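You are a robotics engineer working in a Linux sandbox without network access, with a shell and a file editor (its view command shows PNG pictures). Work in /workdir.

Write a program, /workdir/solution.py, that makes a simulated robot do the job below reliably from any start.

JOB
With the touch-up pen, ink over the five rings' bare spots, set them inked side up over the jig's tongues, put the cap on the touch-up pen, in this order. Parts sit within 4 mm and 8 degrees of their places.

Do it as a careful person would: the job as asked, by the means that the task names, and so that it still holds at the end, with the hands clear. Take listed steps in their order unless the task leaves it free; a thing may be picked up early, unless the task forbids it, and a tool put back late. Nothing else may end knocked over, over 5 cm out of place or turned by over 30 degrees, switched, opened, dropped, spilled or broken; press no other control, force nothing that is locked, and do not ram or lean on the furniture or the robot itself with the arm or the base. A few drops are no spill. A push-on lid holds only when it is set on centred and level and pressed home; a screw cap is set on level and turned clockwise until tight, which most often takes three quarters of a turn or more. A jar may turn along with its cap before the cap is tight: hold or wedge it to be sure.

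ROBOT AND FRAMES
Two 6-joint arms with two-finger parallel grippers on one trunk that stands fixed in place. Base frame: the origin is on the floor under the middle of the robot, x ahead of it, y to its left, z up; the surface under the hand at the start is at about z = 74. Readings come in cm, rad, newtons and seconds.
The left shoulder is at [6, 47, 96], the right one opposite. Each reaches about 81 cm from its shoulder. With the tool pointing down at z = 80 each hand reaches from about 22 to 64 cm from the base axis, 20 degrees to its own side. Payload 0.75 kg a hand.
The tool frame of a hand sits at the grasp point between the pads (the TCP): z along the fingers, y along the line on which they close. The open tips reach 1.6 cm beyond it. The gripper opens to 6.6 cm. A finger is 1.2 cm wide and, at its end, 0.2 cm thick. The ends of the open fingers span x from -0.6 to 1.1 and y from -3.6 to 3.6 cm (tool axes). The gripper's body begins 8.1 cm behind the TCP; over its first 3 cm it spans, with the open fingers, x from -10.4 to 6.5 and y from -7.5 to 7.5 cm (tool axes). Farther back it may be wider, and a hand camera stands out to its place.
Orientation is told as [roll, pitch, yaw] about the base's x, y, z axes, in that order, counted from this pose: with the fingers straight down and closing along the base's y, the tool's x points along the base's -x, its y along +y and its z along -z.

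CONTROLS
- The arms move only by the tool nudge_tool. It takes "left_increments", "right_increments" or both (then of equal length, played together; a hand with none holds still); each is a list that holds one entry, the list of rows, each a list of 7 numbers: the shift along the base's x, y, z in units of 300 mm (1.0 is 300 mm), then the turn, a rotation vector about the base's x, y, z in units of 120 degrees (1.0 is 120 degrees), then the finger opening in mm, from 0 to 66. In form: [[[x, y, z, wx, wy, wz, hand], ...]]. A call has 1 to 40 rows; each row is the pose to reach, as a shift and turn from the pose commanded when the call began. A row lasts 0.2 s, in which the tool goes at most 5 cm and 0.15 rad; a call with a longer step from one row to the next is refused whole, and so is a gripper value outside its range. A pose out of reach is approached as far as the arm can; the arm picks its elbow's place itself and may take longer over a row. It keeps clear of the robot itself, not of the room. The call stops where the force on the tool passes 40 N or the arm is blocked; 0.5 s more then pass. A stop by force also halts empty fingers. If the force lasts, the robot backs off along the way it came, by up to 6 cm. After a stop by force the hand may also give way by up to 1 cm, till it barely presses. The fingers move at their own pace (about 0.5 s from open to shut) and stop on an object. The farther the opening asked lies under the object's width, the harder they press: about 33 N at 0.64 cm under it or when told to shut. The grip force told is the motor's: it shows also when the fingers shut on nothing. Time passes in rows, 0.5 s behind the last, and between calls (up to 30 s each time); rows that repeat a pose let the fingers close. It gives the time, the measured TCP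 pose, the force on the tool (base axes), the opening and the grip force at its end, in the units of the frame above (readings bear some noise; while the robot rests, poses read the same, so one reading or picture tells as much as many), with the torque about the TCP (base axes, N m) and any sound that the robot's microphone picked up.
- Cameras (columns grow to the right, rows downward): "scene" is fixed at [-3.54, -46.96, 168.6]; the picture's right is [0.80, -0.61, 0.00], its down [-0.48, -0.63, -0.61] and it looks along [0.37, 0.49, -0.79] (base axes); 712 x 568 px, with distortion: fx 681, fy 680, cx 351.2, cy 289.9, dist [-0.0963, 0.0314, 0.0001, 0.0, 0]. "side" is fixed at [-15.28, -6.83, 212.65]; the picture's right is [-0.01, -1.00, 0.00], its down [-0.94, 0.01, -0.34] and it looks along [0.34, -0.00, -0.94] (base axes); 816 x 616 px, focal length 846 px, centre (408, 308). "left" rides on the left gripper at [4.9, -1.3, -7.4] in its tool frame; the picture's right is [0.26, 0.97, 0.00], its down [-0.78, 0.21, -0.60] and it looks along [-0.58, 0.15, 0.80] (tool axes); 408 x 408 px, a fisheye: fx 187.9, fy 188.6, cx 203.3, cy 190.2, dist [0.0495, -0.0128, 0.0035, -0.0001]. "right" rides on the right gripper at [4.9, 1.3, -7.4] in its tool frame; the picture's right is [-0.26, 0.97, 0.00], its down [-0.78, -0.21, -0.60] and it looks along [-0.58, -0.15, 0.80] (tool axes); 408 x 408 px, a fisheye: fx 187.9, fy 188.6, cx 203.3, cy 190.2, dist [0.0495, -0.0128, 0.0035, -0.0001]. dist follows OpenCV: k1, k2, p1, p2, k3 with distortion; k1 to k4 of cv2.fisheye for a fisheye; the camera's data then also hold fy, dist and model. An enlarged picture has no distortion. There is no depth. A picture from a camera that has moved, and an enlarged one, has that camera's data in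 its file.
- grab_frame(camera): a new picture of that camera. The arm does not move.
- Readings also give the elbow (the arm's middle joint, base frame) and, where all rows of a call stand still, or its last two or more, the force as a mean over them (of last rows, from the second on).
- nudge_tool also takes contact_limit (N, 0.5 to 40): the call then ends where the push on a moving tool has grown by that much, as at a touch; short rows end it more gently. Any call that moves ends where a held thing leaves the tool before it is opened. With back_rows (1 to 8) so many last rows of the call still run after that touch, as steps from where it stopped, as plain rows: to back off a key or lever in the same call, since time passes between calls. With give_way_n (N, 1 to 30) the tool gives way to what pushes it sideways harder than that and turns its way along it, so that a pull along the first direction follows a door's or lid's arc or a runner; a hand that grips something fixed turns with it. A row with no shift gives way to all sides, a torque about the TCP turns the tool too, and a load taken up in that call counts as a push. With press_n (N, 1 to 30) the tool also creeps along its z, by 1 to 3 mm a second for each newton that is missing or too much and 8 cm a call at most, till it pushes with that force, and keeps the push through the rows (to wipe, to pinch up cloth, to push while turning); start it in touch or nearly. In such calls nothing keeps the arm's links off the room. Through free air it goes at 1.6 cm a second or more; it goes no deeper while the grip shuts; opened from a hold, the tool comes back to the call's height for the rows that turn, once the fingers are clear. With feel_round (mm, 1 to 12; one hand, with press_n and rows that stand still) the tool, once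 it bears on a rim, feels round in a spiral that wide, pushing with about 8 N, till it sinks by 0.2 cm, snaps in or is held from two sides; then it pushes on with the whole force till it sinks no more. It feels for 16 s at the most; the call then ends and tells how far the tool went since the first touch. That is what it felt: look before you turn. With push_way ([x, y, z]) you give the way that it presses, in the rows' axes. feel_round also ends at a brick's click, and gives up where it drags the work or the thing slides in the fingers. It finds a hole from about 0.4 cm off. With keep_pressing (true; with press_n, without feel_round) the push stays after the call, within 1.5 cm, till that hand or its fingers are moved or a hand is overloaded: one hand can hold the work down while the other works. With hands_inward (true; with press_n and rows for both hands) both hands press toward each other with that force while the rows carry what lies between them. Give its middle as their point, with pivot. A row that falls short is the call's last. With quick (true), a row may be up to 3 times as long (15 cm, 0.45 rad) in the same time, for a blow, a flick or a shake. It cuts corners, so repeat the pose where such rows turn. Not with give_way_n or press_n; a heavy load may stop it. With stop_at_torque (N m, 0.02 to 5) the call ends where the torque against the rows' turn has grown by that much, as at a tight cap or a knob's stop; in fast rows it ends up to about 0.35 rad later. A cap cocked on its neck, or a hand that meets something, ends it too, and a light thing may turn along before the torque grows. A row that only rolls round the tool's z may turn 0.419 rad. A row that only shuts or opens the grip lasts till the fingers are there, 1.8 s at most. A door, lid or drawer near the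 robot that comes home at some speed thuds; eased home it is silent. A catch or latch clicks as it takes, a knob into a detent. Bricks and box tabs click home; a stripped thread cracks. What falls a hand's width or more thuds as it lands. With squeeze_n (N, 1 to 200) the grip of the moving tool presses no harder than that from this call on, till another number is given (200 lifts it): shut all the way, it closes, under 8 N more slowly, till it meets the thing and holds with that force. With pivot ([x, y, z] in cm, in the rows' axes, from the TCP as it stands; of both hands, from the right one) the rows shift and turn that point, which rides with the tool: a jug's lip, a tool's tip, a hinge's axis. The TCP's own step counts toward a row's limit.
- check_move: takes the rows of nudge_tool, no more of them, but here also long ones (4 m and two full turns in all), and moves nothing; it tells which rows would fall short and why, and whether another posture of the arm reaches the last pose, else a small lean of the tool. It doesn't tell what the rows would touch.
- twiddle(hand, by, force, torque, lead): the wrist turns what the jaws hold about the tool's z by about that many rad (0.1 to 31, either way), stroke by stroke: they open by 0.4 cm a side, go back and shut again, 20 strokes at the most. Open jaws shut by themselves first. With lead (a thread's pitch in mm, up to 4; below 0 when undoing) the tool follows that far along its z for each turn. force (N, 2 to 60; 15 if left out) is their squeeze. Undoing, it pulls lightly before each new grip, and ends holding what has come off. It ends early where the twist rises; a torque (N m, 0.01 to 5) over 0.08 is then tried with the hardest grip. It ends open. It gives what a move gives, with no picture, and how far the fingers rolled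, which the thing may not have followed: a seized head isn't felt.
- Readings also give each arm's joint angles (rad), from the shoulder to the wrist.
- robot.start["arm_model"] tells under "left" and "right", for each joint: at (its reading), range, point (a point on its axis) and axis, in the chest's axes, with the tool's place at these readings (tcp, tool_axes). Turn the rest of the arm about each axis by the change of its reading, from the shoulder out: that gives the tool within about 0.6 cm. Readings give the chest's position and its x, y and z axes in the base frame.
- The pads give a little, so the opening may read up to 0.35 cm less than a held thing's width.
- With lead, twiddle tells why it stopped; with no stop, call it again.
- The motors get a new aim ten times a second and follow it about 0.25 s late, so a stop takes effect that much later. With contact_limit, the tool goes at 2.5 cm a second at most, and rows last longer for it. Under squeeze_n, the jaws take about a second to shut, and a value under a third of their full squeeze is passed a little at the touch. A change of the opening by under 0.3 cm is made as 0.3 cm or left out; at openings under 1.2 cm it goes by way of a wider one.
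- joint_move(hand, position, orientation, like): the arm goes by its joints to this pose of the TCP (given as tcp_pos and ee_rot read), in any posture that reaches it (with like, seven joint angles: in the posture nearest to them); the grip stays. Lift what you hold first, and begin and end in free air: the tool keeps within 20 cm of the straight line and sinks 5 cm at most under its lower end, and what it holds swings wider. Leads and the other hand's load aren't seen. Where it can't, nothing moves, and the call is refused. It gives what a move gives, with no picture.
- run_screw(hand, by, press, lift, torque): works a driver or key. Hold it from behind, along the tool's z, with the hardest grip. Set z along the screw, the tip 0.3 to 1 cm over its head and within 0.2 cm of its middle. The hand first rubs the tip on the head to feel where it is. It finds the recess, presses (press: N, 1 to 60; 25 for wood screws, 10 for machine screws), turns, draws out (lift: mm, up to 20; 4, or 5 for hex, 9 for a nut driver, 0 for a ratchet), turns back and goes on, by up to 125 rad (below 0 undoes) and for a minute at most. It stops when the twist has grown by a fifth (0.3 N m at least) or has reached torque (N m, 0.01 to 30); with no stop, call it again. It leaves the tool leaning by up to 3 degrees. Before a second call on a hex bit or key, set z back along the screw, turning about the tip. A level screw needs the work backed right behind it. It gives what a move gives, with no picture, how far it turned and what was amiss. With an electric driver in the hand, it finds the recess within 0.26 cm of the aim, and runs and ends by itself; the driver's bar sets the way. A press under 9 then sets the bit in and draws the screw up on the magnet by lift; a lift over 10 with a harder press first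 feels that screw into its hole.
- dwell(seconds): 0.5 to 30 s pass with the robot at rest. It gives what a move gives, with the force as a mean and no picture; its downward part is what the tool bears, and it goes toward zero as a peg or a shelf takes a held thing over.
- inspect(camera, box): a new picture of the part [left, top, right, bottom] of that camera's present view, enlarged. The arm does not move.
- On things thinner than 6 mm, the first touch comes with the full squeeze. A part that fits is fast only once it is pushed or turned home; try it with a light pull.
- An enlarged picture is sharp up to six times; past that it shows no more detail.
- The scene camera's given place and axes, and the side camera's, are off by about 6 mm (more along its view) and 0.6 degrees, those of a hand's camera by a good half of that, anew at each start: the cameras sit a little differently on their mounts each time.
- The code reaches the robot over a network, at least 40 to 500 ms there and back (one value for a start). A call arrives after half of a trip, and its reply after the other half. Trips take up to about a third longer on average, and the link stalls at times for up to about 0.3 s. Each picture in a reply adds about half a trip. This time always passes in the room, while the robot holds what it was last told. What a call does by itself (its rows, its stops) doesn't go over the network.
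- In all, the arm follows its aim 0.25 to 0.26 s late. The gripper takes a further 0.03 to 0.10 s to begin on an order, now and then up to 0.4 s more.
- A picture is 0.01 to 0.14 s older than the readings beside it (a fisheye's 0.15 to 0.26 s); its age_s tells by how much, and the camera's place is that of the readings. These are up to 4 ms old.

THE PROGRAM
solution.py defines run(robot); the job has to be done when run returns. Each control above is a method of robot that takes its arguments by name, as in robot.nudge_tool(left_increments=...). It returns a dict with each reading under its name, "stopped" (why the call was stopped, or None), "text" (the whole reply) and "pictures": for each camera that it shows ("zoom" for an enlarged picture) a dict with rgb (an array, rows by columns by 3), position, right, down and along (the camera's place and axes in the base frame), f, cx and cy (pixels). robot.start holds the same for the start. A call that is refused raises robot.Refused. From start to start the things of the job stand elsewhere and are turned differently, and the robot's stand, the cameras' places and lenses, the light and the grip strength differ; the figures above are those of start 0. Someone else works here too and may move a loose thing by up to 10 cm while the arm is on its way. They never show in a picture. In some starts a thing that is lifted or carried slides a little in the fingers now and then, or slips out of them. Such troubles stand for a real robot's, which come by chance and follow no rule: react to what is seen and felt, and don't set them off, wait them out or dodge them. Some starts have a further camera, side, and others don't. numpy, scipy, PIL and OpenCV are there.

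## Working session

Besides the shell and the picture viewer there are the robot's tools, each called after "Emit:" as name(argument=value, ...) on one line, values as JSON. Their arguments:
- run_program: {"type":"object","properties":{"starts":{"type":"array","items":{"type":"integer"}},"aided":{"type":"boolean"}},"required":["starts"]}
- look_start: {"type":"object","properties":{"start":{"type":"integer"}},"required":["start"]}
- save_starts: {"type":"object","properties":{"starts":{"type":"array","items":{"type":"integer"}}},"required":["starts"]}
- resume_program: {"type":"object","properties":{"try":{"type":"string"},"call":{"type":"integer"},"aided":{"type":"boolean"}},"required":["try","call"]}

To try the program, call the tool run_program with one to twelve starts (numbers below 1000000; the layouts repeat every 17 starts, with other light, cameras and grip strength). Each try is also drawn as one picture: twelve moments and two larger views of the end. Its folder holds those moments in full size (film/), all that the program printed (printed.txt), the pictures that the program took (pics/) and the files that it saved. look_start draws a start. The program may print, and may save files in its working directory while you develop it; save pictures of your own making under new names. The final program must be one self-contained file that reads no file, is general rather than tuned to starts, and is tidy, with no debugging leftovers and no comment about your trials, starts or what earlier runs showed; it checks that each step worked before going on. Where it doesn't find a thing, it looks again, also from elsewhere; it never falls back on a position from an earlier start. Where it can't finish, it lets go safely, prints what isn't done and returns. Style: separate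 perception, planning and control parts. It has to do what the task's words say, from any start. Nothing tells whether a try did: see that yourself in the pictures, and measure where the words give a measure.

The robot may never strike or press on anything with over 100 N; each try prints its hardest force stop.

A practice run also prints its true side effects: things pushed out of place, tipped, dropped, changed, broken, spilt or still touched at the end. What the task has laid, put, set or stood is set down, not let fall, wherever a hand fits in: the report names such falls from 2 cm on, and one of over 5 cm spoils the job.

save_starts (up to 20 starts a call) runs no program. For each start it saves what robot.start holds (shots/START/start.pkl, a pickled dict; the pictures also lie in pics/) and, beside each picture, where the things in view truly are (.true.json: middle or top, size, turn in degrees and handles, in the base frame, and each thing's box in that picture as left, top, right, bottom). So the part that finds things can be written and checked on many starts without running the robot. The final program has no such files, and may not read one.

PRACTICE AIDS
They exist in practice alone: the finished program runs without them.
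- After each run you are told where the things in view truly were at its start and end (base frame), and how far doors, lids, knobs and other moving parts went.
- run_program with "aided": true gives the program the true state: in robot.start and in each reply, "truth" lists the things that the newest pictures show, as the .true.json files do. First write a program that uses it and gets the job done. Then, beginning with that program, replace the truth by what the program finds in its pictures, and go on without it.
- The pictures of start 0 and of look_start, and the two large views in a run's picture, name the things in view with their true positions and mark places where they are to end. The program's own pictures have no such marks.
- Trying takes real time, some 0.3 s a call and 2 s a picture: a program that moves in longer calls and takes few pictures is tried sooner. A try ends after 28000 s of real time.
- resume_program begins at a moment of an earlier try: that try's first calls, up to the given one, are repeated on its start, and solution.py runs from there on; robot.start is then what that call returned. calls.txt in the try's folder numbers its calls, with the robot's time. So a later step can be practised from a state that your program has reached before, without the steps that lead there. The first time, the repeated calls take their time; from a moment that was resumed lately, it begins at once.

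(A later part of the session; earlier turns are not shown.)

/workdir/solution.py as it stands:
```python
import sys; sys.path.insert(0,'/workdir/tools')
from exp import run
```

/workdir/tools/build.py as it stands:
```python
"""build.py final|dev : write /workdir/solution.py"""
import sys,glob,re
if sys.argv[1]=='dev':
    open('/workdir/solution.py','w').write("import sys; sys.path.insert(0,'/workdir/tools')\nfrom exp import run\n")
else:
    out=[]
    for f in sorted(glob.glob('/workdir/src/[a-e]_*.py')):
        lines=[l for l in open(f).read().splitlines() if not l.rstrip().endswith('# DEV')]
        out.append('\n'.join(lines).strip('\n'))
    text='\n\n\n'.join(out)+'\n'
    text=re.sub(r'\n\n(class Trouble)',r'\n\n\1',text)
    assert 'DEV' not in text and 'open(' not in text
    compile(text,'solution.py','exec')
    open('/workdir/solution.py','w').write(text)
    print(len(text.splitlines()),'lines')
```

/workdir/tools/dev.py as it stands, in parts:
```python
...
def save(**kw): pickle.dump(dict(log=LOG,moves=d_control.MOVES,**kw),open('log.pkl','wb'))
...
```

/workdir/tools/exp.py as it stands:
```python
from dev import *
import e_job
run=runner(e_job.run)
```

View /tmp/m.png

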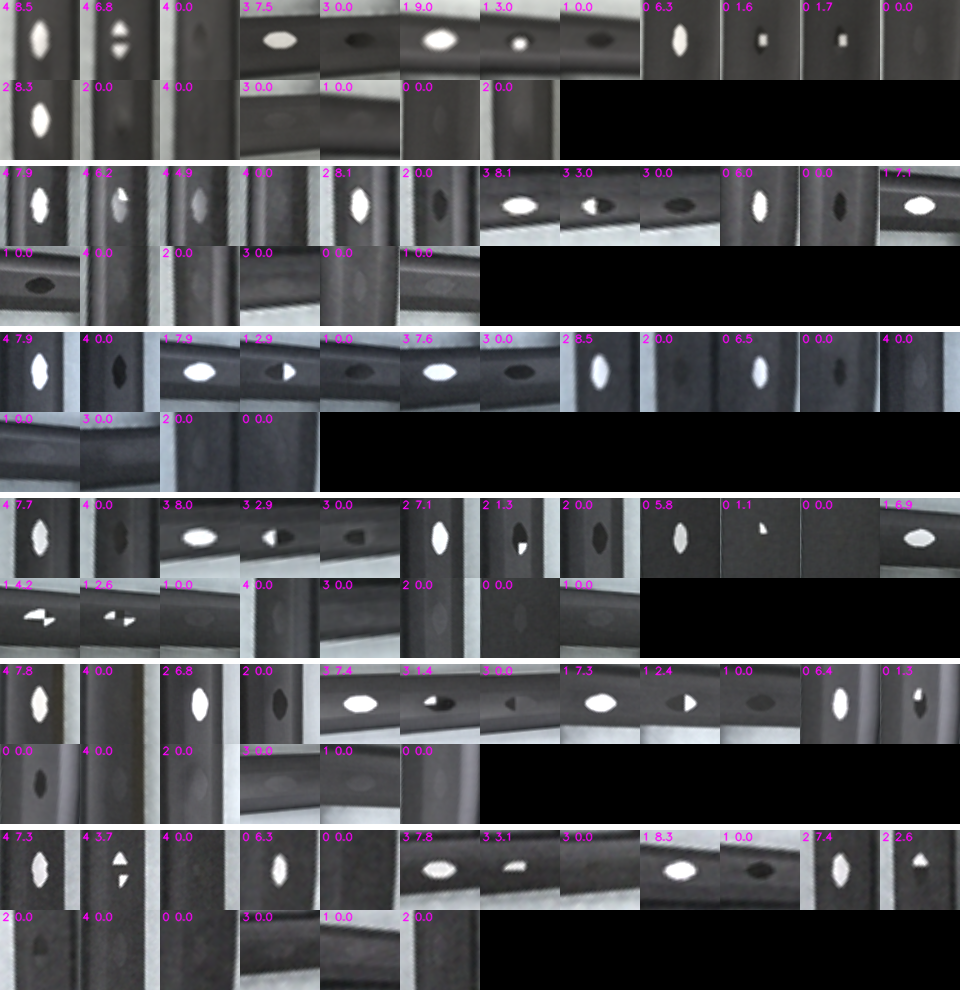

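Emit:
run_program(starts=[104,105,106,108,110,111,112,113,114,115,116,119], aided=true)

```text
start 104: the program ran to its end; ended at 978 s after 864 calls; force stops 0; side effects: none; picture: runs/065_start104/film.png
truly, at the start (base frame, cm): touch-up pen middle [46.7, -18.7, 81.7], turned -72.0 degrees; drying jig middle [48.4, 14.0, 75.5], turned -90.0 degrees; coated ring middle [40.5, 16.0, 74.2], turned 164.0 degrees; coated ring middle [38.7, 2.5, 74.2], turned -115.0 degrees; coated ring middle [31.6, -15.1, 74.2], turned 29.0 degrees; coated ring middle [30.7, 24.1, 74.2], turned -61.0 degrees; coated ring middle [27.2, -4.2, 74.2], turned -124.0 degrees; pen cap middle [44.9, -12.8, 76.5], turned -72.0 degrees; pen holder middle [45.8, -15.6, 77.3], turned -72.0 degrees; drying leaflet middle [72.5, 8.8, 87.3], turned -94.0 degrees
truly, at the end (base frame, cm): touch-up pen middle [46.6, -18.7, 82.6], turned -67.0 degrees; drying jig middle [48.4, 14.0, 75.5], turned -90.0 degrees; coated ring middle [48.7, 29.2, 76.0], turned -90.0 degrees; coated ring middle [48.7, 21.6, 76.0], turned -90.0 degrees; coated ring middle [48.6, 14.0, 76.0], turned -91.0 degrees; coated ring middle [48.7, 6.4, 76.0], turned -90.0 degrees; coated ring middle [48.6, -1.2, 76.0], turned -89.0 degrees; ring bundle middle [44.7, -54.0, 76.1], turned -75.0 degrees; tray left inner wall middle [42.6, -66.7, 74.1], turned to 0.0 degrees (shut 90.0, open 0.0); tray left front ear middle [33.5, -72.2, 74.1], turned to 0.0 degrees (shut 90.0, open 0.0); tray left wall top middle [42.6, -69.5, 74.1], turned to 0.0 degrees (shut 90.0, open 0.0); tray left outer wall middle [42.6, -72.3, 74.1], turned to 0.0 degrees (shut 90.0, open 0.0); tray left back ear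 middle [51.7, -72.2, 74.1], turned to 0.0 degrees (shut 90.0, open 0.0)
truly, parts that move: tray left inner wall turns from 90 (shut) to 0 (open) degrees: 0 at the start, 0 to 0 on the way, 0 at the end; tray left front ear turns from 90 (shut) to 0 (open) degrees: 0 at the start, 0 to 0 on the way, 0 at the end; tray left wall top turns from 90 (shut) to 0 (open) degrees: 0 at the start, 0 to 0 on the way, 0 at the end; tray left outer wall turns from 90 (shut) to 0 (open) degrees: 0 at the start, 0 to 0 on the way, 0 at the end; tray left back ear turns from 90 (shut) to 0 (open) degrees: 0 at the start, 0 to 0 on the way, 0 at the end; tray front wall turns from 90 (shut) to 0 (open) degrees: 0 at the start, 0 to 0 on the way, 0 at the end
Trying again: a ring is not where it was.
Done.

start 105: the program ran to its end; ended at 927 s after 884 calls; force stops 0; side effects: none; picture: runs/065_start105/film.png
truly, at the start (base frame, cm): touch-up pen middle [47.0, -24.5, 81.7], turned -71.0 degrees; drying jig middle [58.4, 9.0, 75.5], turned -90.0 degrees; coated ring middle [37.8, 25.2, 74.2], turned -122.0 degrees; coated ring middle [42.5, 38.6, 74.2], turned -178.0 degrees; coated ring middle [40.8, 8.9, 74.2], turned 122.0 degrees; coated ring middle [46.3, 19.4, 74.2], turned -150.0 degrees; coated ring middle [37.3, -11.0, 74.2], turned 162.0 degrees; pen cap middle [45.1, -18.6, 76.5], turned -71.0 degrees; pen holder middle [46.1, -21.3, 77.3], turned -71.0 degrees
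truly, at the end (base frame, cm): touch-up pen middle [46.8, -24.4, 82.6], turned -70.0 degrees; drying jig middle [58.4, 9.0, 75.5], turned -90.0 degrees; coated ring middle [58.6, 24.2, 76.0], turned -90.0 degrees; coated ring middle [58.6, 16.5, 76.0], turned -90.0 degrees; coated ring middle [58.6, 9.0, 76.0], turned -90.0 degrees; coated ring middle [58.7, 1.4, 76.0], turned -90.0 degrees; coated ring middle [58.6, -6.2, 76.0], turned -90.0 degrees; ring bundle middle [54.6, -59.0, 76.1], turned -75.0 degrees; tray left front ear middle [43.5, -77.2, 74.1], turned to 0.0 degrees (shut 90.0, open 0.0); raw slider middle [43.9, 79.5, 76.5], turned -90.0 degrees; tray left inner wall middle [52.6, -71.7, 74.1], turned to 0.0 degrees (shut 90.0, open 0.0); pen cap middle [46.8, -24.4, 76.6], turned -74.0 degrees; raw rectangle ring middle [48.2, 79.5, 76.5], turned -90.0 degrees; pen holder middle [45.9, -21.5, 77.3], turned -73.0 degrees; tray left wall top middle [52.6, -74.5, 74.1], turned to 0.0 degrees (shut 90.0, open 0.0)
truly, parts that move: tray left front ear turns from 90 (shut) to 0 (open) degrees: 0 at the start, 0 to 0 on the way, 0 at the end; tray left inner wall turns from 90 (shut) to 0 (open) degrees: 0 at the start, 0 to 0 on the way, 0 at the end; tray left wall top turns from 90 (shut) to 0 (open) degrees: 0 at the start, 0 to 0 on the way, 0 at the end
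Trying again: a ring did not go down over its tongue.
Trying again: a ring did not go down over its tongue.
Done.

start 106: the program ran to its end; ended at 1113 s after 951 calls; force stops 0; side effects: none; picture: runs/065_start106/film.png
truly, at the start (base frame, cm): touch-up pen middle [47.7, -17.9, 81.7], turned -88.0 degrees; drying jig middle [58.3, 9.0, 75.5], turned -90.0 degrees; coated ring middle [39.8, 23.6, 74.2], turned -165.0 degrees; coated ring middle [43.2, 32.1, 74.2], turned -41.0 degrees; coated ring middle [62.2, -17.6, 74.2], turned 123.0 degrees; coated ring middle [48.5, 21.1, 74.2], turned 46.0 degrees; coated ring middle [37.6, -26.3, 74.2], turned -109.0 degrees; pen holder middle [47.7, -14.6, 77.3], turned -88.0 degrees; pen cap middle [47.6, -11.8, 76.5], turned -88.0 degrees
truly, at the end (base frame, cm): touch-up pen middle [47.8, -17.8, 82.6], turned -89.0 degrees; drying jig middle [58.3, 9.0, 75.5], turned -90.0 degrees; coated ring middle [58.6, 24.2, 76.0], turned -90.0 degrees; coated ring middle [58.6, 16.6, 76.0], turned -90.0 degrees; coated ring middle [58.7, 8.9, 76.0], turned -88.0 degrees; coated ring middle [58.7, 1.4, 76.0], turned -90.0 degrees; coated ring middle [58.7, -6.2, 76.0], turned -90.0 degrees; ring bundle middle [54.7, -59.0, 76.1], turned -75.0 degrees; tray left front ear middle [43.5, -77.2, 74.1], turned to 0.0 degrees (shut 90.0, open 0.0)
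truly, parts that move: tray left front ear turns from 90 (shut) to 0 (open) degrees: 0 at the start, 0 to 0 on the way, 0 at the end; tray left inner wall turns from 90 (shut) to 0 (open) degrees: 0 at the start, 0 to 0 on the way, 0 at the end; tray left wall top turns from 90 (shut) to 0 (open) degrees: 0 at the start, 0 to 0 on the way, 0 at the end
Trying again: a ring did not go down over its tongue.
Done.

start 108: the program ran to its end; ended at 1160 s after 854 calls; force stops 0; side effects: none; picture: runs/065_start108/film.png
truly, at the start (base frame, cm): touch-up pen middle [49.0, -27.0, 81.7], turned -65.0 degrees; drying jig middle [48.4, 9.0, 75.5], turned -90.0 degrees; coated ring middle [33.0, 25.5, 74.2], turned 45.0 degrees; coated ring middle [25.9, 10.5, 74.2], turned -120.0 degrees; coated ring middle [39.2, 0.5, 74.2], turned -66.0 degrees; coated ring middle [28.9, -3.6, 74.2], turned -173.0 degrees; coated ring middle [38.7, 13.4, 74.2], turned 107.0 degrees; pen holder middle [47.7, -24.0, 77.3], turned -65.0 degrees; pen cap middle [46.5, -21.4, 76.5], turned -65.0 degrees; drying leaflet middle [68.0, 5.4, 87.3], turned -83.0 degrees; ring bundle middle [44.7, -59.0, 76.1], turned -75.0 degrees; lot basket middle [74.6, -33.0, 77.5], turned -86.0 degrees
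truly, at the end (base frame, cm): touch-up pen middle [48.7, -26.9, 82.6], turned -71.0 degrees; drying jig middle [48.4, 9.0, 75.5], turned -90.0 degrees; coated ring middle [48.7, 24.1, 76.0], turned -90.0 degrees; coated ring middle [48.6, 16.6, 76.0], turned -90.0 degrees; coated ring middle [48.6, 9.0, 76.0], turned -90.0 degrees; coated ring middle [48.7, 1.3, 76.0], turned -90.0 degrees; coated ring middle [48.7, -6.2, 76.0], turned -91.0 degrees; ring bundle middle [44.7, -59.0, 76.1], turned -75.0 degrees; tray left inner wall middle [42.6, -71.7, 74.1], turned to 0.0 degrees (shut 90.0, open 0.0); tray left front ear middle [33.5, -77.2, 74.1], turned to 0.0 degrees (shut 90.0, open 0.0); raw slider middle [33.9, 79.5, 76.5], turned -90.0 degrees; raw rectangle ring middle [38.2, 79.5, 76.5], turned -90.0 degrees; raw d-ring middle [42.5, 79.5, 76.6], turned -90.0 degrees; tray left outer wall middle [42.6, -77.3, 74.1], turned to 0.0 degrees (shut 90.0, open 0.0); pen cap middle [48.7, -26.9, 76.6], turned -68.0 degrees; pen holder middle [47.5, -24.0, 77.3], turned -67.0 degrees
truly, parts that move: tray left inner wall turns from 90 (shut) to 0 (open) degrees: 0 at the start, 0 to 0 on the way, 0 at the end; tray left front ear turns from 90 (shut) to 0 (open) degrees: 0 at the start, 0 to 0 on the way, 0 at the end; tray left wall top turns from 90 (shut) to 0 (open) degrees: 0 at the start, 0 to 0 on the way, 0 at the end; tray left outer wall turns from 90 (shut) to 0 (open) degrees: 0 at the start, 0 to 0 on the way, 0 at the end
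Done.

start 110: the program ran to its end; ended at 1074 s after 826 calls; force stops 0; side effects: none; picture: runs/065_start110/film.png
truly, at the start (base frame, cm): touch-up pen middle [25.8, -18.6, 81.7], turned -90.0 degrees; drying jig middle [43.4, 14.0, 75.5], turned -90.0 degrees; coated ring middle [30.7, 39.4, 74.2], turned -125.0 degrees; coated ring middle [28.7, 32.6, 74.2], turned -2.0 degrees; coated ring middle [27.8, 14.7, 74.2], turned -93.0 degrees; coated ring middle [43.7, -16.9, 74.2], turned -144.0 degrees; coated ring middle [25.8, 1.1, 74.2], turned -172.0 degrees; pen holder middle [26.0, -15.3, 77.3], turned -90.0 degrees; pen cap middle [26.0, -12.4, 76.5], turned -90.0 degrees; drying leaflet middle [64.7, 11.7, 87.3], turned -75.0 degrees; lot basket middle [69.6, -28.0, 77.5], turned -86.0 degrees; ring bundle middle [39.6, -54.0, 76.1], turned -75.0 degrees
truly, at the end (base frame, cm): touch-up pen middle [25.9, -18.4, 82.6], turned -94.0 degrees; drying jig middle [43.4, 14.0, 75.5], turned -90.0 degrees; coated ring middle [43.7, 29.2, 76.0], turned -89.0 degrees; coated ring middle [43.6, 21.6, 76.0], turned -90.0 degrees; coated ring middle [43.7, 13.9, 76.0], turned -90.0 degrees; coated ring middle [43.6, 6.4, 76.0], turned -89.0 degrees; coated ring middle [43.6, -1.2, 76.0], turned -90.0 degrees; ring bundle middle [39.6, -54.0, 76.1], turned -75.0 degrees; tray left inner wall middle [37.6, -66.7, 74.1], turned to 0.0 degrees (shut 90.0, open 0.0); tray left wall top middle [37.6, -69.5, 74.1], turned to 0.0 degrees (shut 90.0, open 0.0); tray left front ear middle [28.5, -72.2, 74.1], turned to 0.0 degrees (shut 90.0, open 0.0); tray left outer wall middle [37.6, -72.3, 74.1], turned to 0.0 degrees (shut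 90.0, open 0.0); tray left back ear middle [46.6, -72.2, 74.1], turned to 0.0 degrees (shut 90.0, open 0.0); pen cap middle [25.9, -18.4, 76.6], turned -90.0 degrees; pen holder middle [25.9, -15.3, 77.3], turned -91.0 degrees
truly, parts that move: tray left inner wall turns from 90 (shut) to 0 (open) degrees: 0 at the start, 0 to 0 on the way, 0 at the end; tray left wall top turns from 90 (shut) to 0 (open) degrees: 0 at the start, 0 to 0 on the way, 0 at the end; tray left front ear turns from 90 (shut) to 0 (open) degrees: 0 at the start, 0 to 0 on the way, 0 at the end; tray left outer wall turns from 90 (shut) to 0 (open) degrees: 0 at the start, 0 to 0 on the way, 0 at the end; tray left back ear turns from 90 (shut) to 0 (open) degrees: 0 at the start, 0 to 0 on the way, 0 at the end; tray front wall turns from 90 (shut) to 0 (open) degrees: 0 at the start, 0 to 0 on the way, 0 at the end
Done.

start 111: the program ran to its end; ended at 986 s after 879 calls; force stops 0; side effects: none; picture: runs/065_start111/film.png
truly, at the start (base frame, cm): touch-up pen middle [51.4, -29.2, 81.7], turned -83.0 degrees; drying jig middle [58.4, 4.0, 75.5], turned -90.0 degrees; coated ring middle [50.3, 31.6, 74.2], turned 134.0 degrees; coated ring middle [35.1, -8.3, 74.2], turned 23.0 degrees; coated ring middle [47.7, 16.5, 74.2], turned -54.0 degrees; coated ring middle [38.6, -18.7, 74.2], turned 105.0 degrees; coated ring middle [45.1, -9.3, 74.2], turned 59.0 degrees; pen cap middle [50.8, -23.1, 76.5], turned -83.0 degrees; pen holder middle [51.1, -25.9, 77.3], turned -83.0 degrees
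truly, at the end (base frame, cm): touch-up pen middle [51.5, -28.9, 82.6], turned -83.0 degrees; drying jig middle [58.4, 4.0, 75.5], turned -90.0 degrees; coated ring middle [58.7, 19.1, 76.0], turned -90.0 degrees; coated ring middle [58.6, 11.5, 76.0], turned -90.0 degrees; coated ring middle [58.7, 4.0, 76.0], turned -91.0 degrees; coated ring middle [58.7, -3.6, 76.0], turned -89.0 degrees; coated ring middle [58.6, -11.2, 76.0], turned -90.0 degrees; ring bundle middle [54.6, -64.0, 76.1], turned -75.0 degrees; pen cap middle [51.5, -28.9, 76.6], turned -77.0 degrees; pen holder middle [51.2, -25.9, 77.3], turned -83.0 degrees
truly, parts that move: tray left front ear turns from 90 (shut) to 0 (open) degrees: 0 at the start, 0 to 0 on the way, 0 at the end
Done.

start 112: the program ran to its end; ended at 1045 s after 879 calls; force stops 0; side effects: none; picture: runs/065_start112/film.png
truly, at the start (base frame, cm): touch-up pen middle [42.2, -25.1, 81.7], turned -81.0 degrees; drying jig middle [48.4, 14.0, 75.5], turned -90.0 degrees; coated ring middle [34.1, 3.8, 74.2], turned 169.0 degrees; coated ring middle [38.0, 38.9, 74.2], turned 90.0 degrees; coated ring middle [30.3, -9.1, 74.2], turned 121.0 degrees; coated ring middle [39.6, -5.5, 74.2], turned 42.0 degrees; coated ring middle [29.7, 21.6, 74.2], turned 126.0 degrees; pen cap middle [41.3, -19.0, 76.5], turned -81.0 degrees; pen holder middle [41.8, -21.9, 77.3], turned -81.0 degrees
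truly, at the end (base frame, cm): touch-up pen middle [42.3, -24.9, 82.6], turned -72.0 degrees; drying jig middle [48.4, 14.0, 75.5], turned -90.0 degrees; coated ring middle [48.7, 29.2, 76.0], turned -90.0 degrees; coated ring middle [48.7, 21.6, 76.0], turned -90.0 degrees; coated ring middle [48.7, 14.0, 76.0], turned -90.0 degrees; coated ring middle [48.7, 6.4, 76.0], turned -90.0 degrees; coated ring middle [48.7, -1.2, 76.0], turned -90.0 degrees; ring bundle middle [44.7, -54.0, 76.1], turned -75.0 degrees; tray left inner wall middle [42.6, -66.7, 74.1], turned to 0.0 degrees (shut 90.0, open 0.0); tray left front ear middle [33.5, -72.2, 74.1], turned to 0.0 degrees (shut 90.0, open 0.0); tray left wall top middle [42.6, -69.5, 74.1], turned to 0.0 degrees (shut 90.0, open 0.0); tray left outer wall middle [42.6, -72.3, 74.1], turned to 0.0 degrees (shut 90.0, open 0.0); pen cap middle [42.3, -24.9, 76.7], turned -84.0 degrees; pen holder middle [41.8, -21.8, 77.3], turned -80.0 degrees; tray left back ear middle [51.7, -72.2, 74.1], turned to 0.0 degrees (shut 90.0, open 0.0); raw slider middle [33.9, 84.5, 76.5], turned -90.0 degrees
truly, parts that move: tray left inner wall turns from 90 (shut) to 0 (open) degrees: 0 at the start, 0 to 0 on the way, 0 at the end; tray left front ear turns from 90 (shut) to 0 (open) degrees: 0 at the start, 0 to 0 on the way, 0 at the end; tray left wall top turns from 90 (shut) to 0 (open) degrees: 0 at the start, 0 to 0 on the way, 0 at the end; tray left outer wall turns from 90 (shut) to 0 (open) degrees: 0 at the start, 0 to 0 on the way, 0 at the end; tray left back ear turns from 90 (shut) to 0 (open) degrees: 0 at the start, 0 to 0 on the way, 0 at the end; tray front wall turns from 90 (shut) to 0 (open) degrees: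 0 at the start, 0 to 0 on the way, 0 at the end
Trying again: the left arm was stopped: stopped in row 6 (left hand): the held thing left the tool; the commanded pose is now the measured one.
Done.

start 113: the program ran to its end; ended at 1054 s after 948 calls; force stops 0; side effects: none; picture: runs/065_start113/film.png
truly, at the start (base frame, cm): touch-up pen middle [37.8, -6.3, 81.7], turned -60.0 degrees; drying jig middle [43.4, 24.0, 75.5], turned -90.0 degrees; coated ring middle [29.3, 30.8, 74.2], turned 21.0 degrees; coated ring middle [32.2, 44.4, 74.2], turned 129.0 degrees; coated ring middle [23.0, 13.7, 74.2], turned 171.0 degrees; coated ring middle [31.0, 15.4, 74.2], turned -158.0 degrees; coated ring middle [48.4, -16.0, 74.2], turned -161.0 degrees; pen holder middle [36.2, -3.4, 77.3], turned -60.0 degrees; pen cap middle [34.8, -0.9, 76.5], turned -60.0 degrees; drying leaflet middle [67.5, 22.9, 87.3], turned -84.0 degrees; lot basket middle [69.6, -18.0, 77.5], turned -86.0 degrees
truly, at the end (base frame, cm): touch-up pen middle [37.5, -5.9, 82.6], turned -61.0 degrees; drying jig middle [43.4, 24.0, 75.5], turned -90.0 degrees; coated ring middle [43.6, 39.2, 76.0], turned -90.0 degrees; coated ring middle [43.6, 31.6, 76.0], turned -90.0 degrees; coated ring middle [43.7, 24.0, 76.0], turned -89.0 degrees; coated ring middle [43.6, 16.3, 76.0], turned -90.0 degrees; coated ring middle [43.6, 8.8, 76.0], turned -90.0 degrees; ring bundle middle [39.6, -44.0, 76.1], turned -75.0 degrees; tray left inner wall middle [37.6, -56.7, 74.1], turned to 0.0 degrees (shut 90.0, open 0.0); tray left front ear middle [28.5, -62.2, 74.1], turned to 0.0 degrees (shut 90.0, open 0.0); tray left wall top middle [37.6, -59.5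, 74.1], turned to 0.0 degrees (shut 90.0, open 0.0); tray left outer wall middle [37.6, -62.3, 74.1], turned to 0.0 degrees (shut 90.0, open 0.0); tray left back ear middle [46.6, -62.2, 74.1], turned to 0.0 degrees (shut 90.0, open 0.0); tray front wall middle [28.4, -75.0, 74.1], turned to 0.0 degrees (shut 90.0, open 0.0); tray middle [37.6, -75.0, 74.1], turned -90.0 degrees; tray back wall middle [46.8, -75.0, 74.1], turned to -0.0 degrees (shut 90.0, open 0.0)
truly, parts that move: tray left inner wall turns from 90 (shut) to 0 (open) degrees: 0 at the start, 0 to 0 on the way, 0 at the end; tray left front ear turns from 90 (shut) to 0 (open) degrees: 0 at the start, 0 to 0 on the way, 0 at the end; tray left wall top turns from 90 (shut) to 0 (open) degrees: 0 at the start, 0 to 0 on the way, 0 at the end; tray left outer wall turns from 90 (shut) to 0 (open) degrees: 0 at the start, 0 to 0 on the way, 0 at the end; tray left back ear turns from 90 (shut) to 0 (open) degrees: 0 at the start, 0 to 0 on the way, 0 at the end; tray front wall turns from 90 (shut) to 0 (open) degrees: 0 at the start, 0 to 0 on the way, 0 at the end; tray back wall turns from 90 (shut) to 0 (open) degrees: -0 at the start, -0 to -0 on the way, -0 at the end
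Trying again: the pen does not reach a ring.
Trying again: a ring did not go down over its tongue.
Done.

start 114: the program ran to its end; ended at 994 s after 822 calls; force stops 0; side effects: none; picture: runs/065_start114/film.png
truly, at the start (base frame, cm): touch-up pen middle [32.3, -20.3, 81.7], turned -63.0 degrees; drying jig middle [48.4, 14.0, 75.5], turned -90.0 degrees; coated ring middle [34.5, 24.2, 74.2], turned -153.0 degrees; coated ring middle [38.9, 5.1, 74.2], turned 80.0 degrees; coated ring middle [25.0, 19.1, 74.2], turned 94.0 degrees; coated ring middle [31.2, 2.7, 74.2], turned -28.0 degrees; coated ring middle [56.7, -11.5, 74.2], turned -53.0 degrees; pen holder middle [30.9, -17.3, 77.3], turned -63.0 degrees; pen cap middle [29.6, -14.7, 76.5], turned -63.0 degrees; drying leaflet middle [71.0, 22.3, 87.3], turned -78.0 degrees; ring bundle middle [44.6, -54.0, 76.1], turned -75.0 degrees
truly, at the end (base frame, cm): touch-up pen middle [32.4, -20.0, 82.6], turned -50.0 degrees; drying jig middle [48.4, 14.0, 75.5], turned -90.0 degrees; coated ring middle [48.6, 29.2, 76.0], turned -90.0 degrees; coated ring middle [48.7, 21.6, 76.0], turned -91.0 degrees; coated ring middle [48.7, 13.9, 76.0], turned -91.0 degrees; coated ring middle [48.6, 6.4, 76.0], turned -90.0 degrees; coated ring middle [48.6, -1.2, 76.0], turned -89.0 degrees; ring bundle middle [44.6, -54.0, 76.1], turned -75.0 degrees; tray left inner wall middle [42.6, -66.7, 74.1], turned to 0.0 degrees (shut 90.0, open 0.0); tray left front ear middle [33.5, -72.2, 74.1], turned to 0.0 degrees (shut 90.0, open 0.0); tray left wall top middle [42.6, -69.5, 74.1], turned to 0.0 degrees (shut 90.0, open 0.0); tray left outer wall middle [42.6, -72.3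, 74.1], turned to 0.0 degrees (shut 90.0, open 0.0); pen cap middle [32.4, -19.9, 76.7], turned -63.0 degrees; tray left back ear middle [51.6, -72.2, 74.1], turned to 0.0 degrees (shut 90.0, open 0.0); pen holder middle [31.0, -17.2, 77.3], turned -63.0 degrees
truly, parts that move: tray left inner wall turns from 90 (shut) to 0 (open) degrees: 0 at the start, 0 to 0 on the way, 0 at the end; tray left front ear turns from 90 (shut) to 0 (open) degrees: 0 at the start, 0 to 0 on the way, 0 at the end; tray left wall top turns from 90 (shut) to 0 (open) degrees: 0 at the start, 0 to 0 on the way, 0 at the end; tray left outer wall turns from 90 (shut) to 0 (open) degrees: 0 at the start, 0 to 0 on the way, 0 at the end; tray left back ear turns from 90 (shut) to 0 (open) degrees: 0 at the start, 0 to 0 on the way, 0 at the end; tray front wall turns from 90 (shut) to 0 (open) degrees: 0 at the start, 0 to 0 on the way, 0 at the end
Trying again: a ring did not go down over its tongue.
Done.

start 115: the program ran to its end; ended at 939 s after 825 calls; force stops 0; side effects: none; picture: runs/065_start115/film.png
truly, at the start (base frame, cm): touch-up pen middle [49.4, -8.2, 81.7], turned -73.0 degrees; drying jig middle [53.4, 24.0, 75.5], turned -90.0 degrees; coated ring middle [44.0, 36.9, 74.2], turned 70.0 degrees; coated ring middle [42.5, 8.8, 74.2], turned -10.0 degrees; coated ring middle [45.6, 16.4, 74.2], turned -68.0 degrees; coated ring middle [33.1, 15.0, 74.2], turned 106.0 degrees; coated ring middle [33.9, 1.4, 74.2], turned -49.0 degrees; pen cap middle [47.7, -2.2, 76.5], turned -73.0 degrees; pen holder middle [48.6, -5.0, 77.3], turned -73.0 degrees
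truly, at the end (base frame, cm): touch-up pen middle [49.4, -8.1, 82.6], turned -88.0 degrees; drying jig middle [53.4, 24.0, 75.5], turned -90.0 degrees; coated ring middle [53.6, 39.2, 76.0], turned -90.0 degrees; coated ring middle [53.7, 31.6, 76.0], turned -90.0 degrees; coated ring middle [53.6, 24.0, 76.0], turned -90.0 degrees; coated ring middle [53.7, 16.4, 76.0], turned -90.0 degrees; coated ring middle [53.6, 8.8, 76.0], turned -90.0 degrees; tray left front ear middle [38.5, -62.2, 74.1], turned to 0.0 degrees (shut 90.0, open 0.0); ring bundle middle [49.7, -44.0, 76.1], turned -75.0 degrees; tray left inner wall middle [47.6, -56.7, 74.1], turned to 0.0 degrees (shut 90.0, open 0.0); tray left wall top middle [47.6, -59.5, 74.1], turned to 0.0 degrees (shut 90.0, open 0.0); tray left outer wall middle [47.6, -62.3, 74.1], turned to 0.0 degrees (shut 90.0, open 0.0); tray front wall middle [38.4, -75.0, 74.1], turned to 0.0 degrees (shut 90.0, open 0.0); tray left back ear middle [56.7, -62.2, 74.1], turned to 0.0 degrees (shut 90.0, open 0.0); tray middle [47.6, -75.0, 74.1], turned -90.0 degrees
truly, parts that move: tray left front ear turns from 90 (shut) to 0 (open) degrees: 0 at the start, 0 to 0 on the way, 0 at the end; tray left inner wall turns from 90 (shut) to 0 (open) degrees: 0 at the start, 0 to 0 on the way, 0 at the end; tray left outer wall turns from 90 (shut) to 0 (open) degrees: 0 at the start, 0 to 0 on the way, 0 at the end; tray front wall turns from 90 (shut) to 0 (open) degrees: 0 at the start, 0 to 0 on the way, 0 at the end; tray left back ear turns from 90 (shut) to 0 (open) degrees: 0 at the start, 0 to 0 on the way, 0 at the end; tray left wall top turns from 90 (shut) to 0 (open) degrees: 0 at the start, 0 to 0 on the way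, 0 at the end
Trying again: a ring is not where it was.
Done.

start 116: the program ran to its end; ended at 987 s after 853 calls; force stops 0; side effects: none; picture: runs/065_start116/film.png
truly, at the start (base frame, cm): touch-up pen middle [38.0, -17.9, 81.7], turned -108.0 degrees; drying jig middle [53.4, 14.0, 75.5], turned -90.0 degrees; coated ring middle [34.5, 7.0, 74.2], turned 133.0 degrees; coated ring middle [44.3, 48.8, 74.2], turned -6.0 degrees; coated ring middle [44.3, 13.6, 74.2], turned 138.0 degrees; coated ring middle [41.8, -1.2, 74.2], turned 14.0 degrees; coated ring middle [41.3, -28.3, 74.2], turned -47.0 degrees; pen holder middle [39.1, -14.8, 77.3], turned -108.0 degrees; pen cap middle [40.1, -12.1, 76.5], turned -108.0 degrees; drying leaflet middle [70.9, 20.7, 87.3], turned -89.0 degrees
truly, at the end (base frame, cm): touch-up pen middle [38.1, -17.9, 82.6], turned -116.0 degrees; drying jig middle [53.4, 14.0, 75.5], turned -90.0 degrees; coated ring middle [53.6, 29.2, 76.0], turned -90.0 degrees; coated ring middle [53.6, 21.6, 76.0], turned -90.0 degrees; coated ring middle [53.7, 14.0, 76.0], turned -90.0 degrees; coated ring middle [53.6, 6.4, 76.0], turned -89.0 degrees; coated ring middle [53.6, -1.2, 76.0], turned -90.0 degrees; ring bundle middle [49.7, -54.0, 76.1], turned -75.0 degrees; tray left front ear middle [38.5, -72.2, 74.1], turned to 0.0 degrees (shut 90.0, open 0.0); tray left inner wall middle [47.6, -66.7, 74.1], turned to 0.0 degrees (shut 90.0, open 0.0); tray left wall top middle [47.6, -69.5, 74.1], turned to 0.0 degrees (shut 90.0, open 0.0); tray left outer wall middle [47.6, -72.3, 74.1], turned to 0.0 degrees (shut 90.0, open 0.0)
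truly, parts that move: tray left front ear turns from 90 (shut) to 0 (open) degrees: 0 at the start, 0 to 0 on the way, 0 at the end; tray left inner wall turns from 90 (shut) to 0 (open) degrees: 0 at the start, 0 to 0 on the way, 0 at the end; tray left wall top turns from 90 (shut) to 0 (open) degrees: 0 at the start, 0 to 0 on the way, 0 at the end; tray left outer wall turns from 90 (shut) to 0 (open) degrees: 0 at the start, 0 to 0 on the way, 0 at the end; tray left back ear turns from 90 (shut) to 0 (open) degrees: 0 at the start, 0 to 0 on the way, 0 at the end
Trying again: a ring did not go down over its tongue.
Trying again: a ring does not rest on its seat.
Done.

start 119: the program ran to its end; ended at 1083 s after 921 calls; force stops 0; side effects: none; picture: runs/065_start119/film.png
truly, at the start (base frame, cm): touch-up pen middle [40.3, -33.3, 81.7], turned -101.0 degrees; drying jig middle [43.4, 4.0, 75.5], turned -90.0 degrees; coated ring middle [32.3, 22.8, 74.2], turned -115.0 degrees; coated ring middle [33.3, -17.9, 74.2], turned -4.0 degrees; coated ring middle [33.6, 5.6, 74.2], turned 152.0 degrees; coated ring middle [26.1, -3.2, 74.2], turned -51.0 degrees; coated ring middle [26.0, -19.6, 74.2], turned -13.0 degrees; pen holder middle [41.1, -30.1, 77.3], turned -101.0 degrees; pen cap middle [41.6, -27.2, 76.5], turned -101.0 degrees; drying leaflet middle [65.4, 16.4, 87.3], turned -97.0 degrees; lot basket middle [69.6, -38.0, 77.5], turned -86.0 degrees; ring bundle middle [39.7, -64.0, 76.1], turned -75.0 degrees
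truly, at the end (base frame, cm): touch-up pen middle [40.3, -33.3, 82.6], turned -104.0 degrees; drying jig middle [43.4, 4.0, 75.5], turned -90.0 degrees; coated ring middle [43.6, 19.2, 76.0], turned -90.0 degrees; coated ring middle [43.6, 11.6, 76.0], turned -90.0 degrees; coated ring middle [43.7, 4.0, 76.0], turned -90.0 degrees; coated ring middle [43.7, -3.6, 76.0], turned -90.0 degrees; coated ring middle [43.7, -11.2, 76.0], turned -90.0 degrees; ring bundle middle [39.7, -64.0, 76.1], turned -75.0 degrees; pen cap middle [40.3, -33.3, 76.6], turned -106.0 degrees; raw slider middle [28.9, 74.5, 76.5], turned -90.0 degrees; raw rectangle ring middle [33.2, 74.5, 76.5], turned -90.0 degrees; pen holder middle [41.0, -30.2, 77.3], turned -103.0 degrees; raw d-ring middle [37.5, 74.5, 76.6], turned -90.0 degrees; raw rectangle ring middle [41.8, 74.5, 76.5], turned -90.0 degrees; casting holder middle [39.6, 74.5, 74.8], turned -90.0 degrees; tray left inner wall middle [37.6, -76.7, 74.1], turned to 0.0 degrees (shut 90.0, open 0.0)
truly, parts that move: tray left inner wall turns from 90 (shut) to 0 (open) degrees: 0 at the start, 0 to 0 on the way, 0 at the end; tray left wall top turns from 90 (shut) to 0 (open) degrees: 0 at the start, 0 to 0 on the way, 0 at the end; tray left front ear turns from 90 (shut) to 0 (open) degrees: 0 at the start, 0 to 0 on the way, 0 at the end; tray left outer wall turns from 90 (shut) to 0 (open) degrees: 0 at the start, 0 to 0 on the way, 0 at the end
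Trying again: the pen did not go into its hole.
Done.
```

```bash
cd /workdir; grep -n -B22 -A14 TROUBLE runs/065_start119/notes.txt | cut -c1-150; echo ======; grep -A14 TROUBLE runs/065_start112/notes.txt | cut -c1-170
```

```text
628-      low [ 0.1  0.4 54.8] 4.5 [ 0.1 -0.8  0.2]
629-      low [ 1.8  0.7 53.5] 4.1 [ 0.3 -1.   0.2]
630-      low [ 2.   0.2 53.5] 8.8 [ 0.2 -1.   0.2]
631-  peck [ 0.5 -0.  50.5] [-0.3 -0.4  8.8]
632-    rub [ 1.   0.4 50.4] [ 1.6  1.4 10.3]
633-    rub [ 1.   0.4 50.4] [2.  1.2 9.7]
634-    rub [-2.7 -1.  50.1] [-0.2  1.2 11.5]
635-    rub [-2.1 -1.1 49.6] [0.1 0.2 7.3]
636-    rub [-0.8 -0.6 49.7] [1.3 0.6 7. ]
637-    rub [-0.6 -0.5 49. ] [-1.7 -1.6 10. ]
638-    rub [ 0.6  0.3 49.2] [-1.  -1.2  9.4]
639-      low [ 1.5  0.6 56. ] 2.4 [ 0.1 -0.4 -0.1]
640-      low [ 0.1  0.1 53.7] 1.4 [-0.1  0.  -0. ]
641-      low [ 0.2 -0.1 53.7] 4.5 [-0.  0.  0.]
642-  peck [ 1.6 -1.  50.7] [-2.8  0.8  4.5]
643-    rub [-0.6 -0.4 50.6] [-1.   1.8  6.1]
644-    rub [-0.6 -0.4 50.6] [-0.4  0.4  6.7]
645-    rub [-1.6 -0.7 50.6] [0.1 0.8 5.9]
646-    rub [-0.8 -1.2 50.6] [0.4 0.8 4.9]
647-    rub [-0.3 -1.  50.7] [-2.4 -1.1  6.2]
648-    rub [-0.2  0.3 50.7] [-0.9 -0.6  5.8]
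649-    rub [ 3.6  2.1 51.1] [-0.9 -0.4  3.8]
650:TROUBLE the pen did not go into its hole ['put_back']
651-STEP put_back t 1023.4 look 151 call 858
652-  put_back foot [3.  0.  1.6] [0. 0. 0.]
653-  pen 0.75 lean 10.5 [ 0.5  -0.01  8.07] w 1.05
654-  holder 0.92 91 [-0.9  0.2 -0.7 -0.   0.  -0. ]
655-  pen 0.79 lean 13.4 [0.29 0.02 8.05] w 1.05
656-  holder 0.83 81 [ 1.  -0.   0.9  0.   0.   0. ]
657-      low [-0.5  0.4 66.7] 1.5 [ 0.3 -0.1  0.3]
658-      low [-0.2 -1.  65.4] 0.5 [-0.  -0.3  0.7]
659-      low [-0.3 -0.9 65.4] 0.8 [ 0.  -0.3  0.3]
660-      low [ 0.5  0.2 64.2] 1.2 [ 0.3 -0.3  0.2]
661-      low [ 0.9  0.9 63. ] 2.3 [ 0.4 -0.5  0.2]
662-      low [ 0.7  0.8 62.6] 1.4 [ 0.4 -0.4  0.2]
663-      low [ 0.1  0.5 60.1] 1.7 [ 0.3 -0.3  0.2]
664-      low [-0.  -0.4 59.4] 1.6 [ 0.3 -0.3  0. ]
======
TROUBLE the left arm was stopped: stopped in row 6 (left hand): the held thing left the tool; the commanded pose is now the measured one ['fetch', 'pick', 'line', 'glide'
  anchored [ 0.    0.03  0.    0.   -0.    0.  ]
STEP find_ring_again 4 t 714.2 look 115 call 583
  perched [(0.97, np.float64(1.4), 10)]
  perched [(0.95, np.float64(1.31), 9)]
STEP take_down 4 t 727.1 look 118 call 589
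  plan 4 left 7 [39.43  1.72]
  lying 0.98 122 [ 0.2  0.1  0.2 -0.   0.   0. ]
  lying 0.97 120 [ 0.5 -0.6  0.8 -0.  -0.   0. ]
      low [ 0.1  0.5 11. ] 0.8 [-0.   0.   0.2]
      low [0.3 0.3 9.6] 0.3 [0.  0.1 0.2]
      low [ 1.1 -0.6  9.8] 1.4 [-0.2 -0.2  0.1]
      low [ 2.  -1.6  9. ] 1.4 [-0.5 -0.4  0.2]
      low [ 1.3 -1.1  7.6] 0.4 [-0.4 -0.2  0.3]
      low [ 0.4 -0.2  6.6] 0.7 [-0.1  0.   0.4]
```

```bash
cd /workdir; cat > tools/lastink.py <<'E'
import sys,glob,re
from PIL import Image
import numpy as np
rows=[]
for d in sorted(sum([glob.glob(f'/workdir/runs/{p}*') for p in sys.argv[1:]],[])):
    n=sum(l.startswith('ring ') for l in open(d+'/notes.txt'))
    im=np.array(Image.open(d+'/m.png').convert('RGB'))
    rows.append(np.hstack([im[80*(k//12):80*(k//12)+80,80*(k%12):80*(k%12)+80] for k in range(n-5,n)]+[np.full((80,8,3),255,np.uint8)]))
while len(rows)%3: rows.append(rows[0]*0)
Image.fromarray(np.vstack([np.hstack(rows[i:i+3]) for i in range(0,len(rows),3)])).save('/tmp/m.png')
E
python tools/lastink.py 065
```

```text
(no output)
```

View /tmp/m.png

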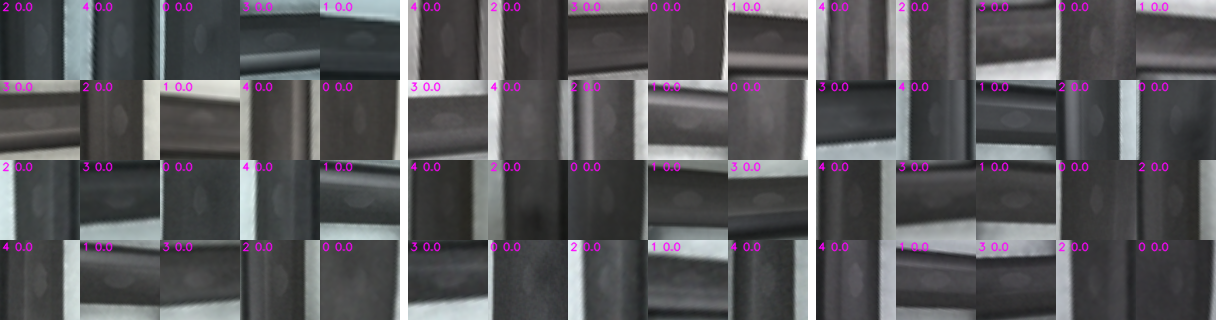

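```bash
cd /workdir; grep -nE '^.{121,}$' src/*.py | grep -v '# DEV'; python tools/build.py final; python -m pyflakes solution.py 2>&1 | head; grep -nE '#' solution.py | cut -c1-170
```

```text
src/c_planning.py:385:        return [self.strain(place @ inverse(grip)) if roughly else self.ring_at(place, grip, opening, ("table", ring))[0]
2703 lines
python3.13: No module named pyflakes
17:# ======================================================================================
18:# Geometry
19:# ======================================================================================
229:# ======================================================================================
230:# Perception
231:# ======================================================================================
500:    # Corners of what stands over a seated ring, from its underside.
842:    # How much nearer to the camera the front is than its outline tells.
844:    # Height and radius along the front's side; height, radius and brighter side of each change of colour.
848:    # From, to and half width of the black stretches by which a lying pen is told.
986:# ======================================================================================
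987:# Planning
988:# ======================================================================================
993:# The cost of laying a thing down and taking it anew.
1051:    # The table's front edge and left end, in the frame of the jig that is screwed onto it.
1175:    # Steep grips near an end, from which a ring can be swung past upright.
1502:# ======================================================================================
1503:# Control
1504:# ======================================================================================
1510:# A fit whose numbers break down is tried again like any other trouble.
1822:# ======================================================================================
1823:# The job
1824:# ======================================================================================
1829:    # Heading and tilt in degrees, then the camera's distance back, height and shift along the jig.
1833:    # Slant and heading of the looks at a ring's face; dry ink shows only in some light.
```

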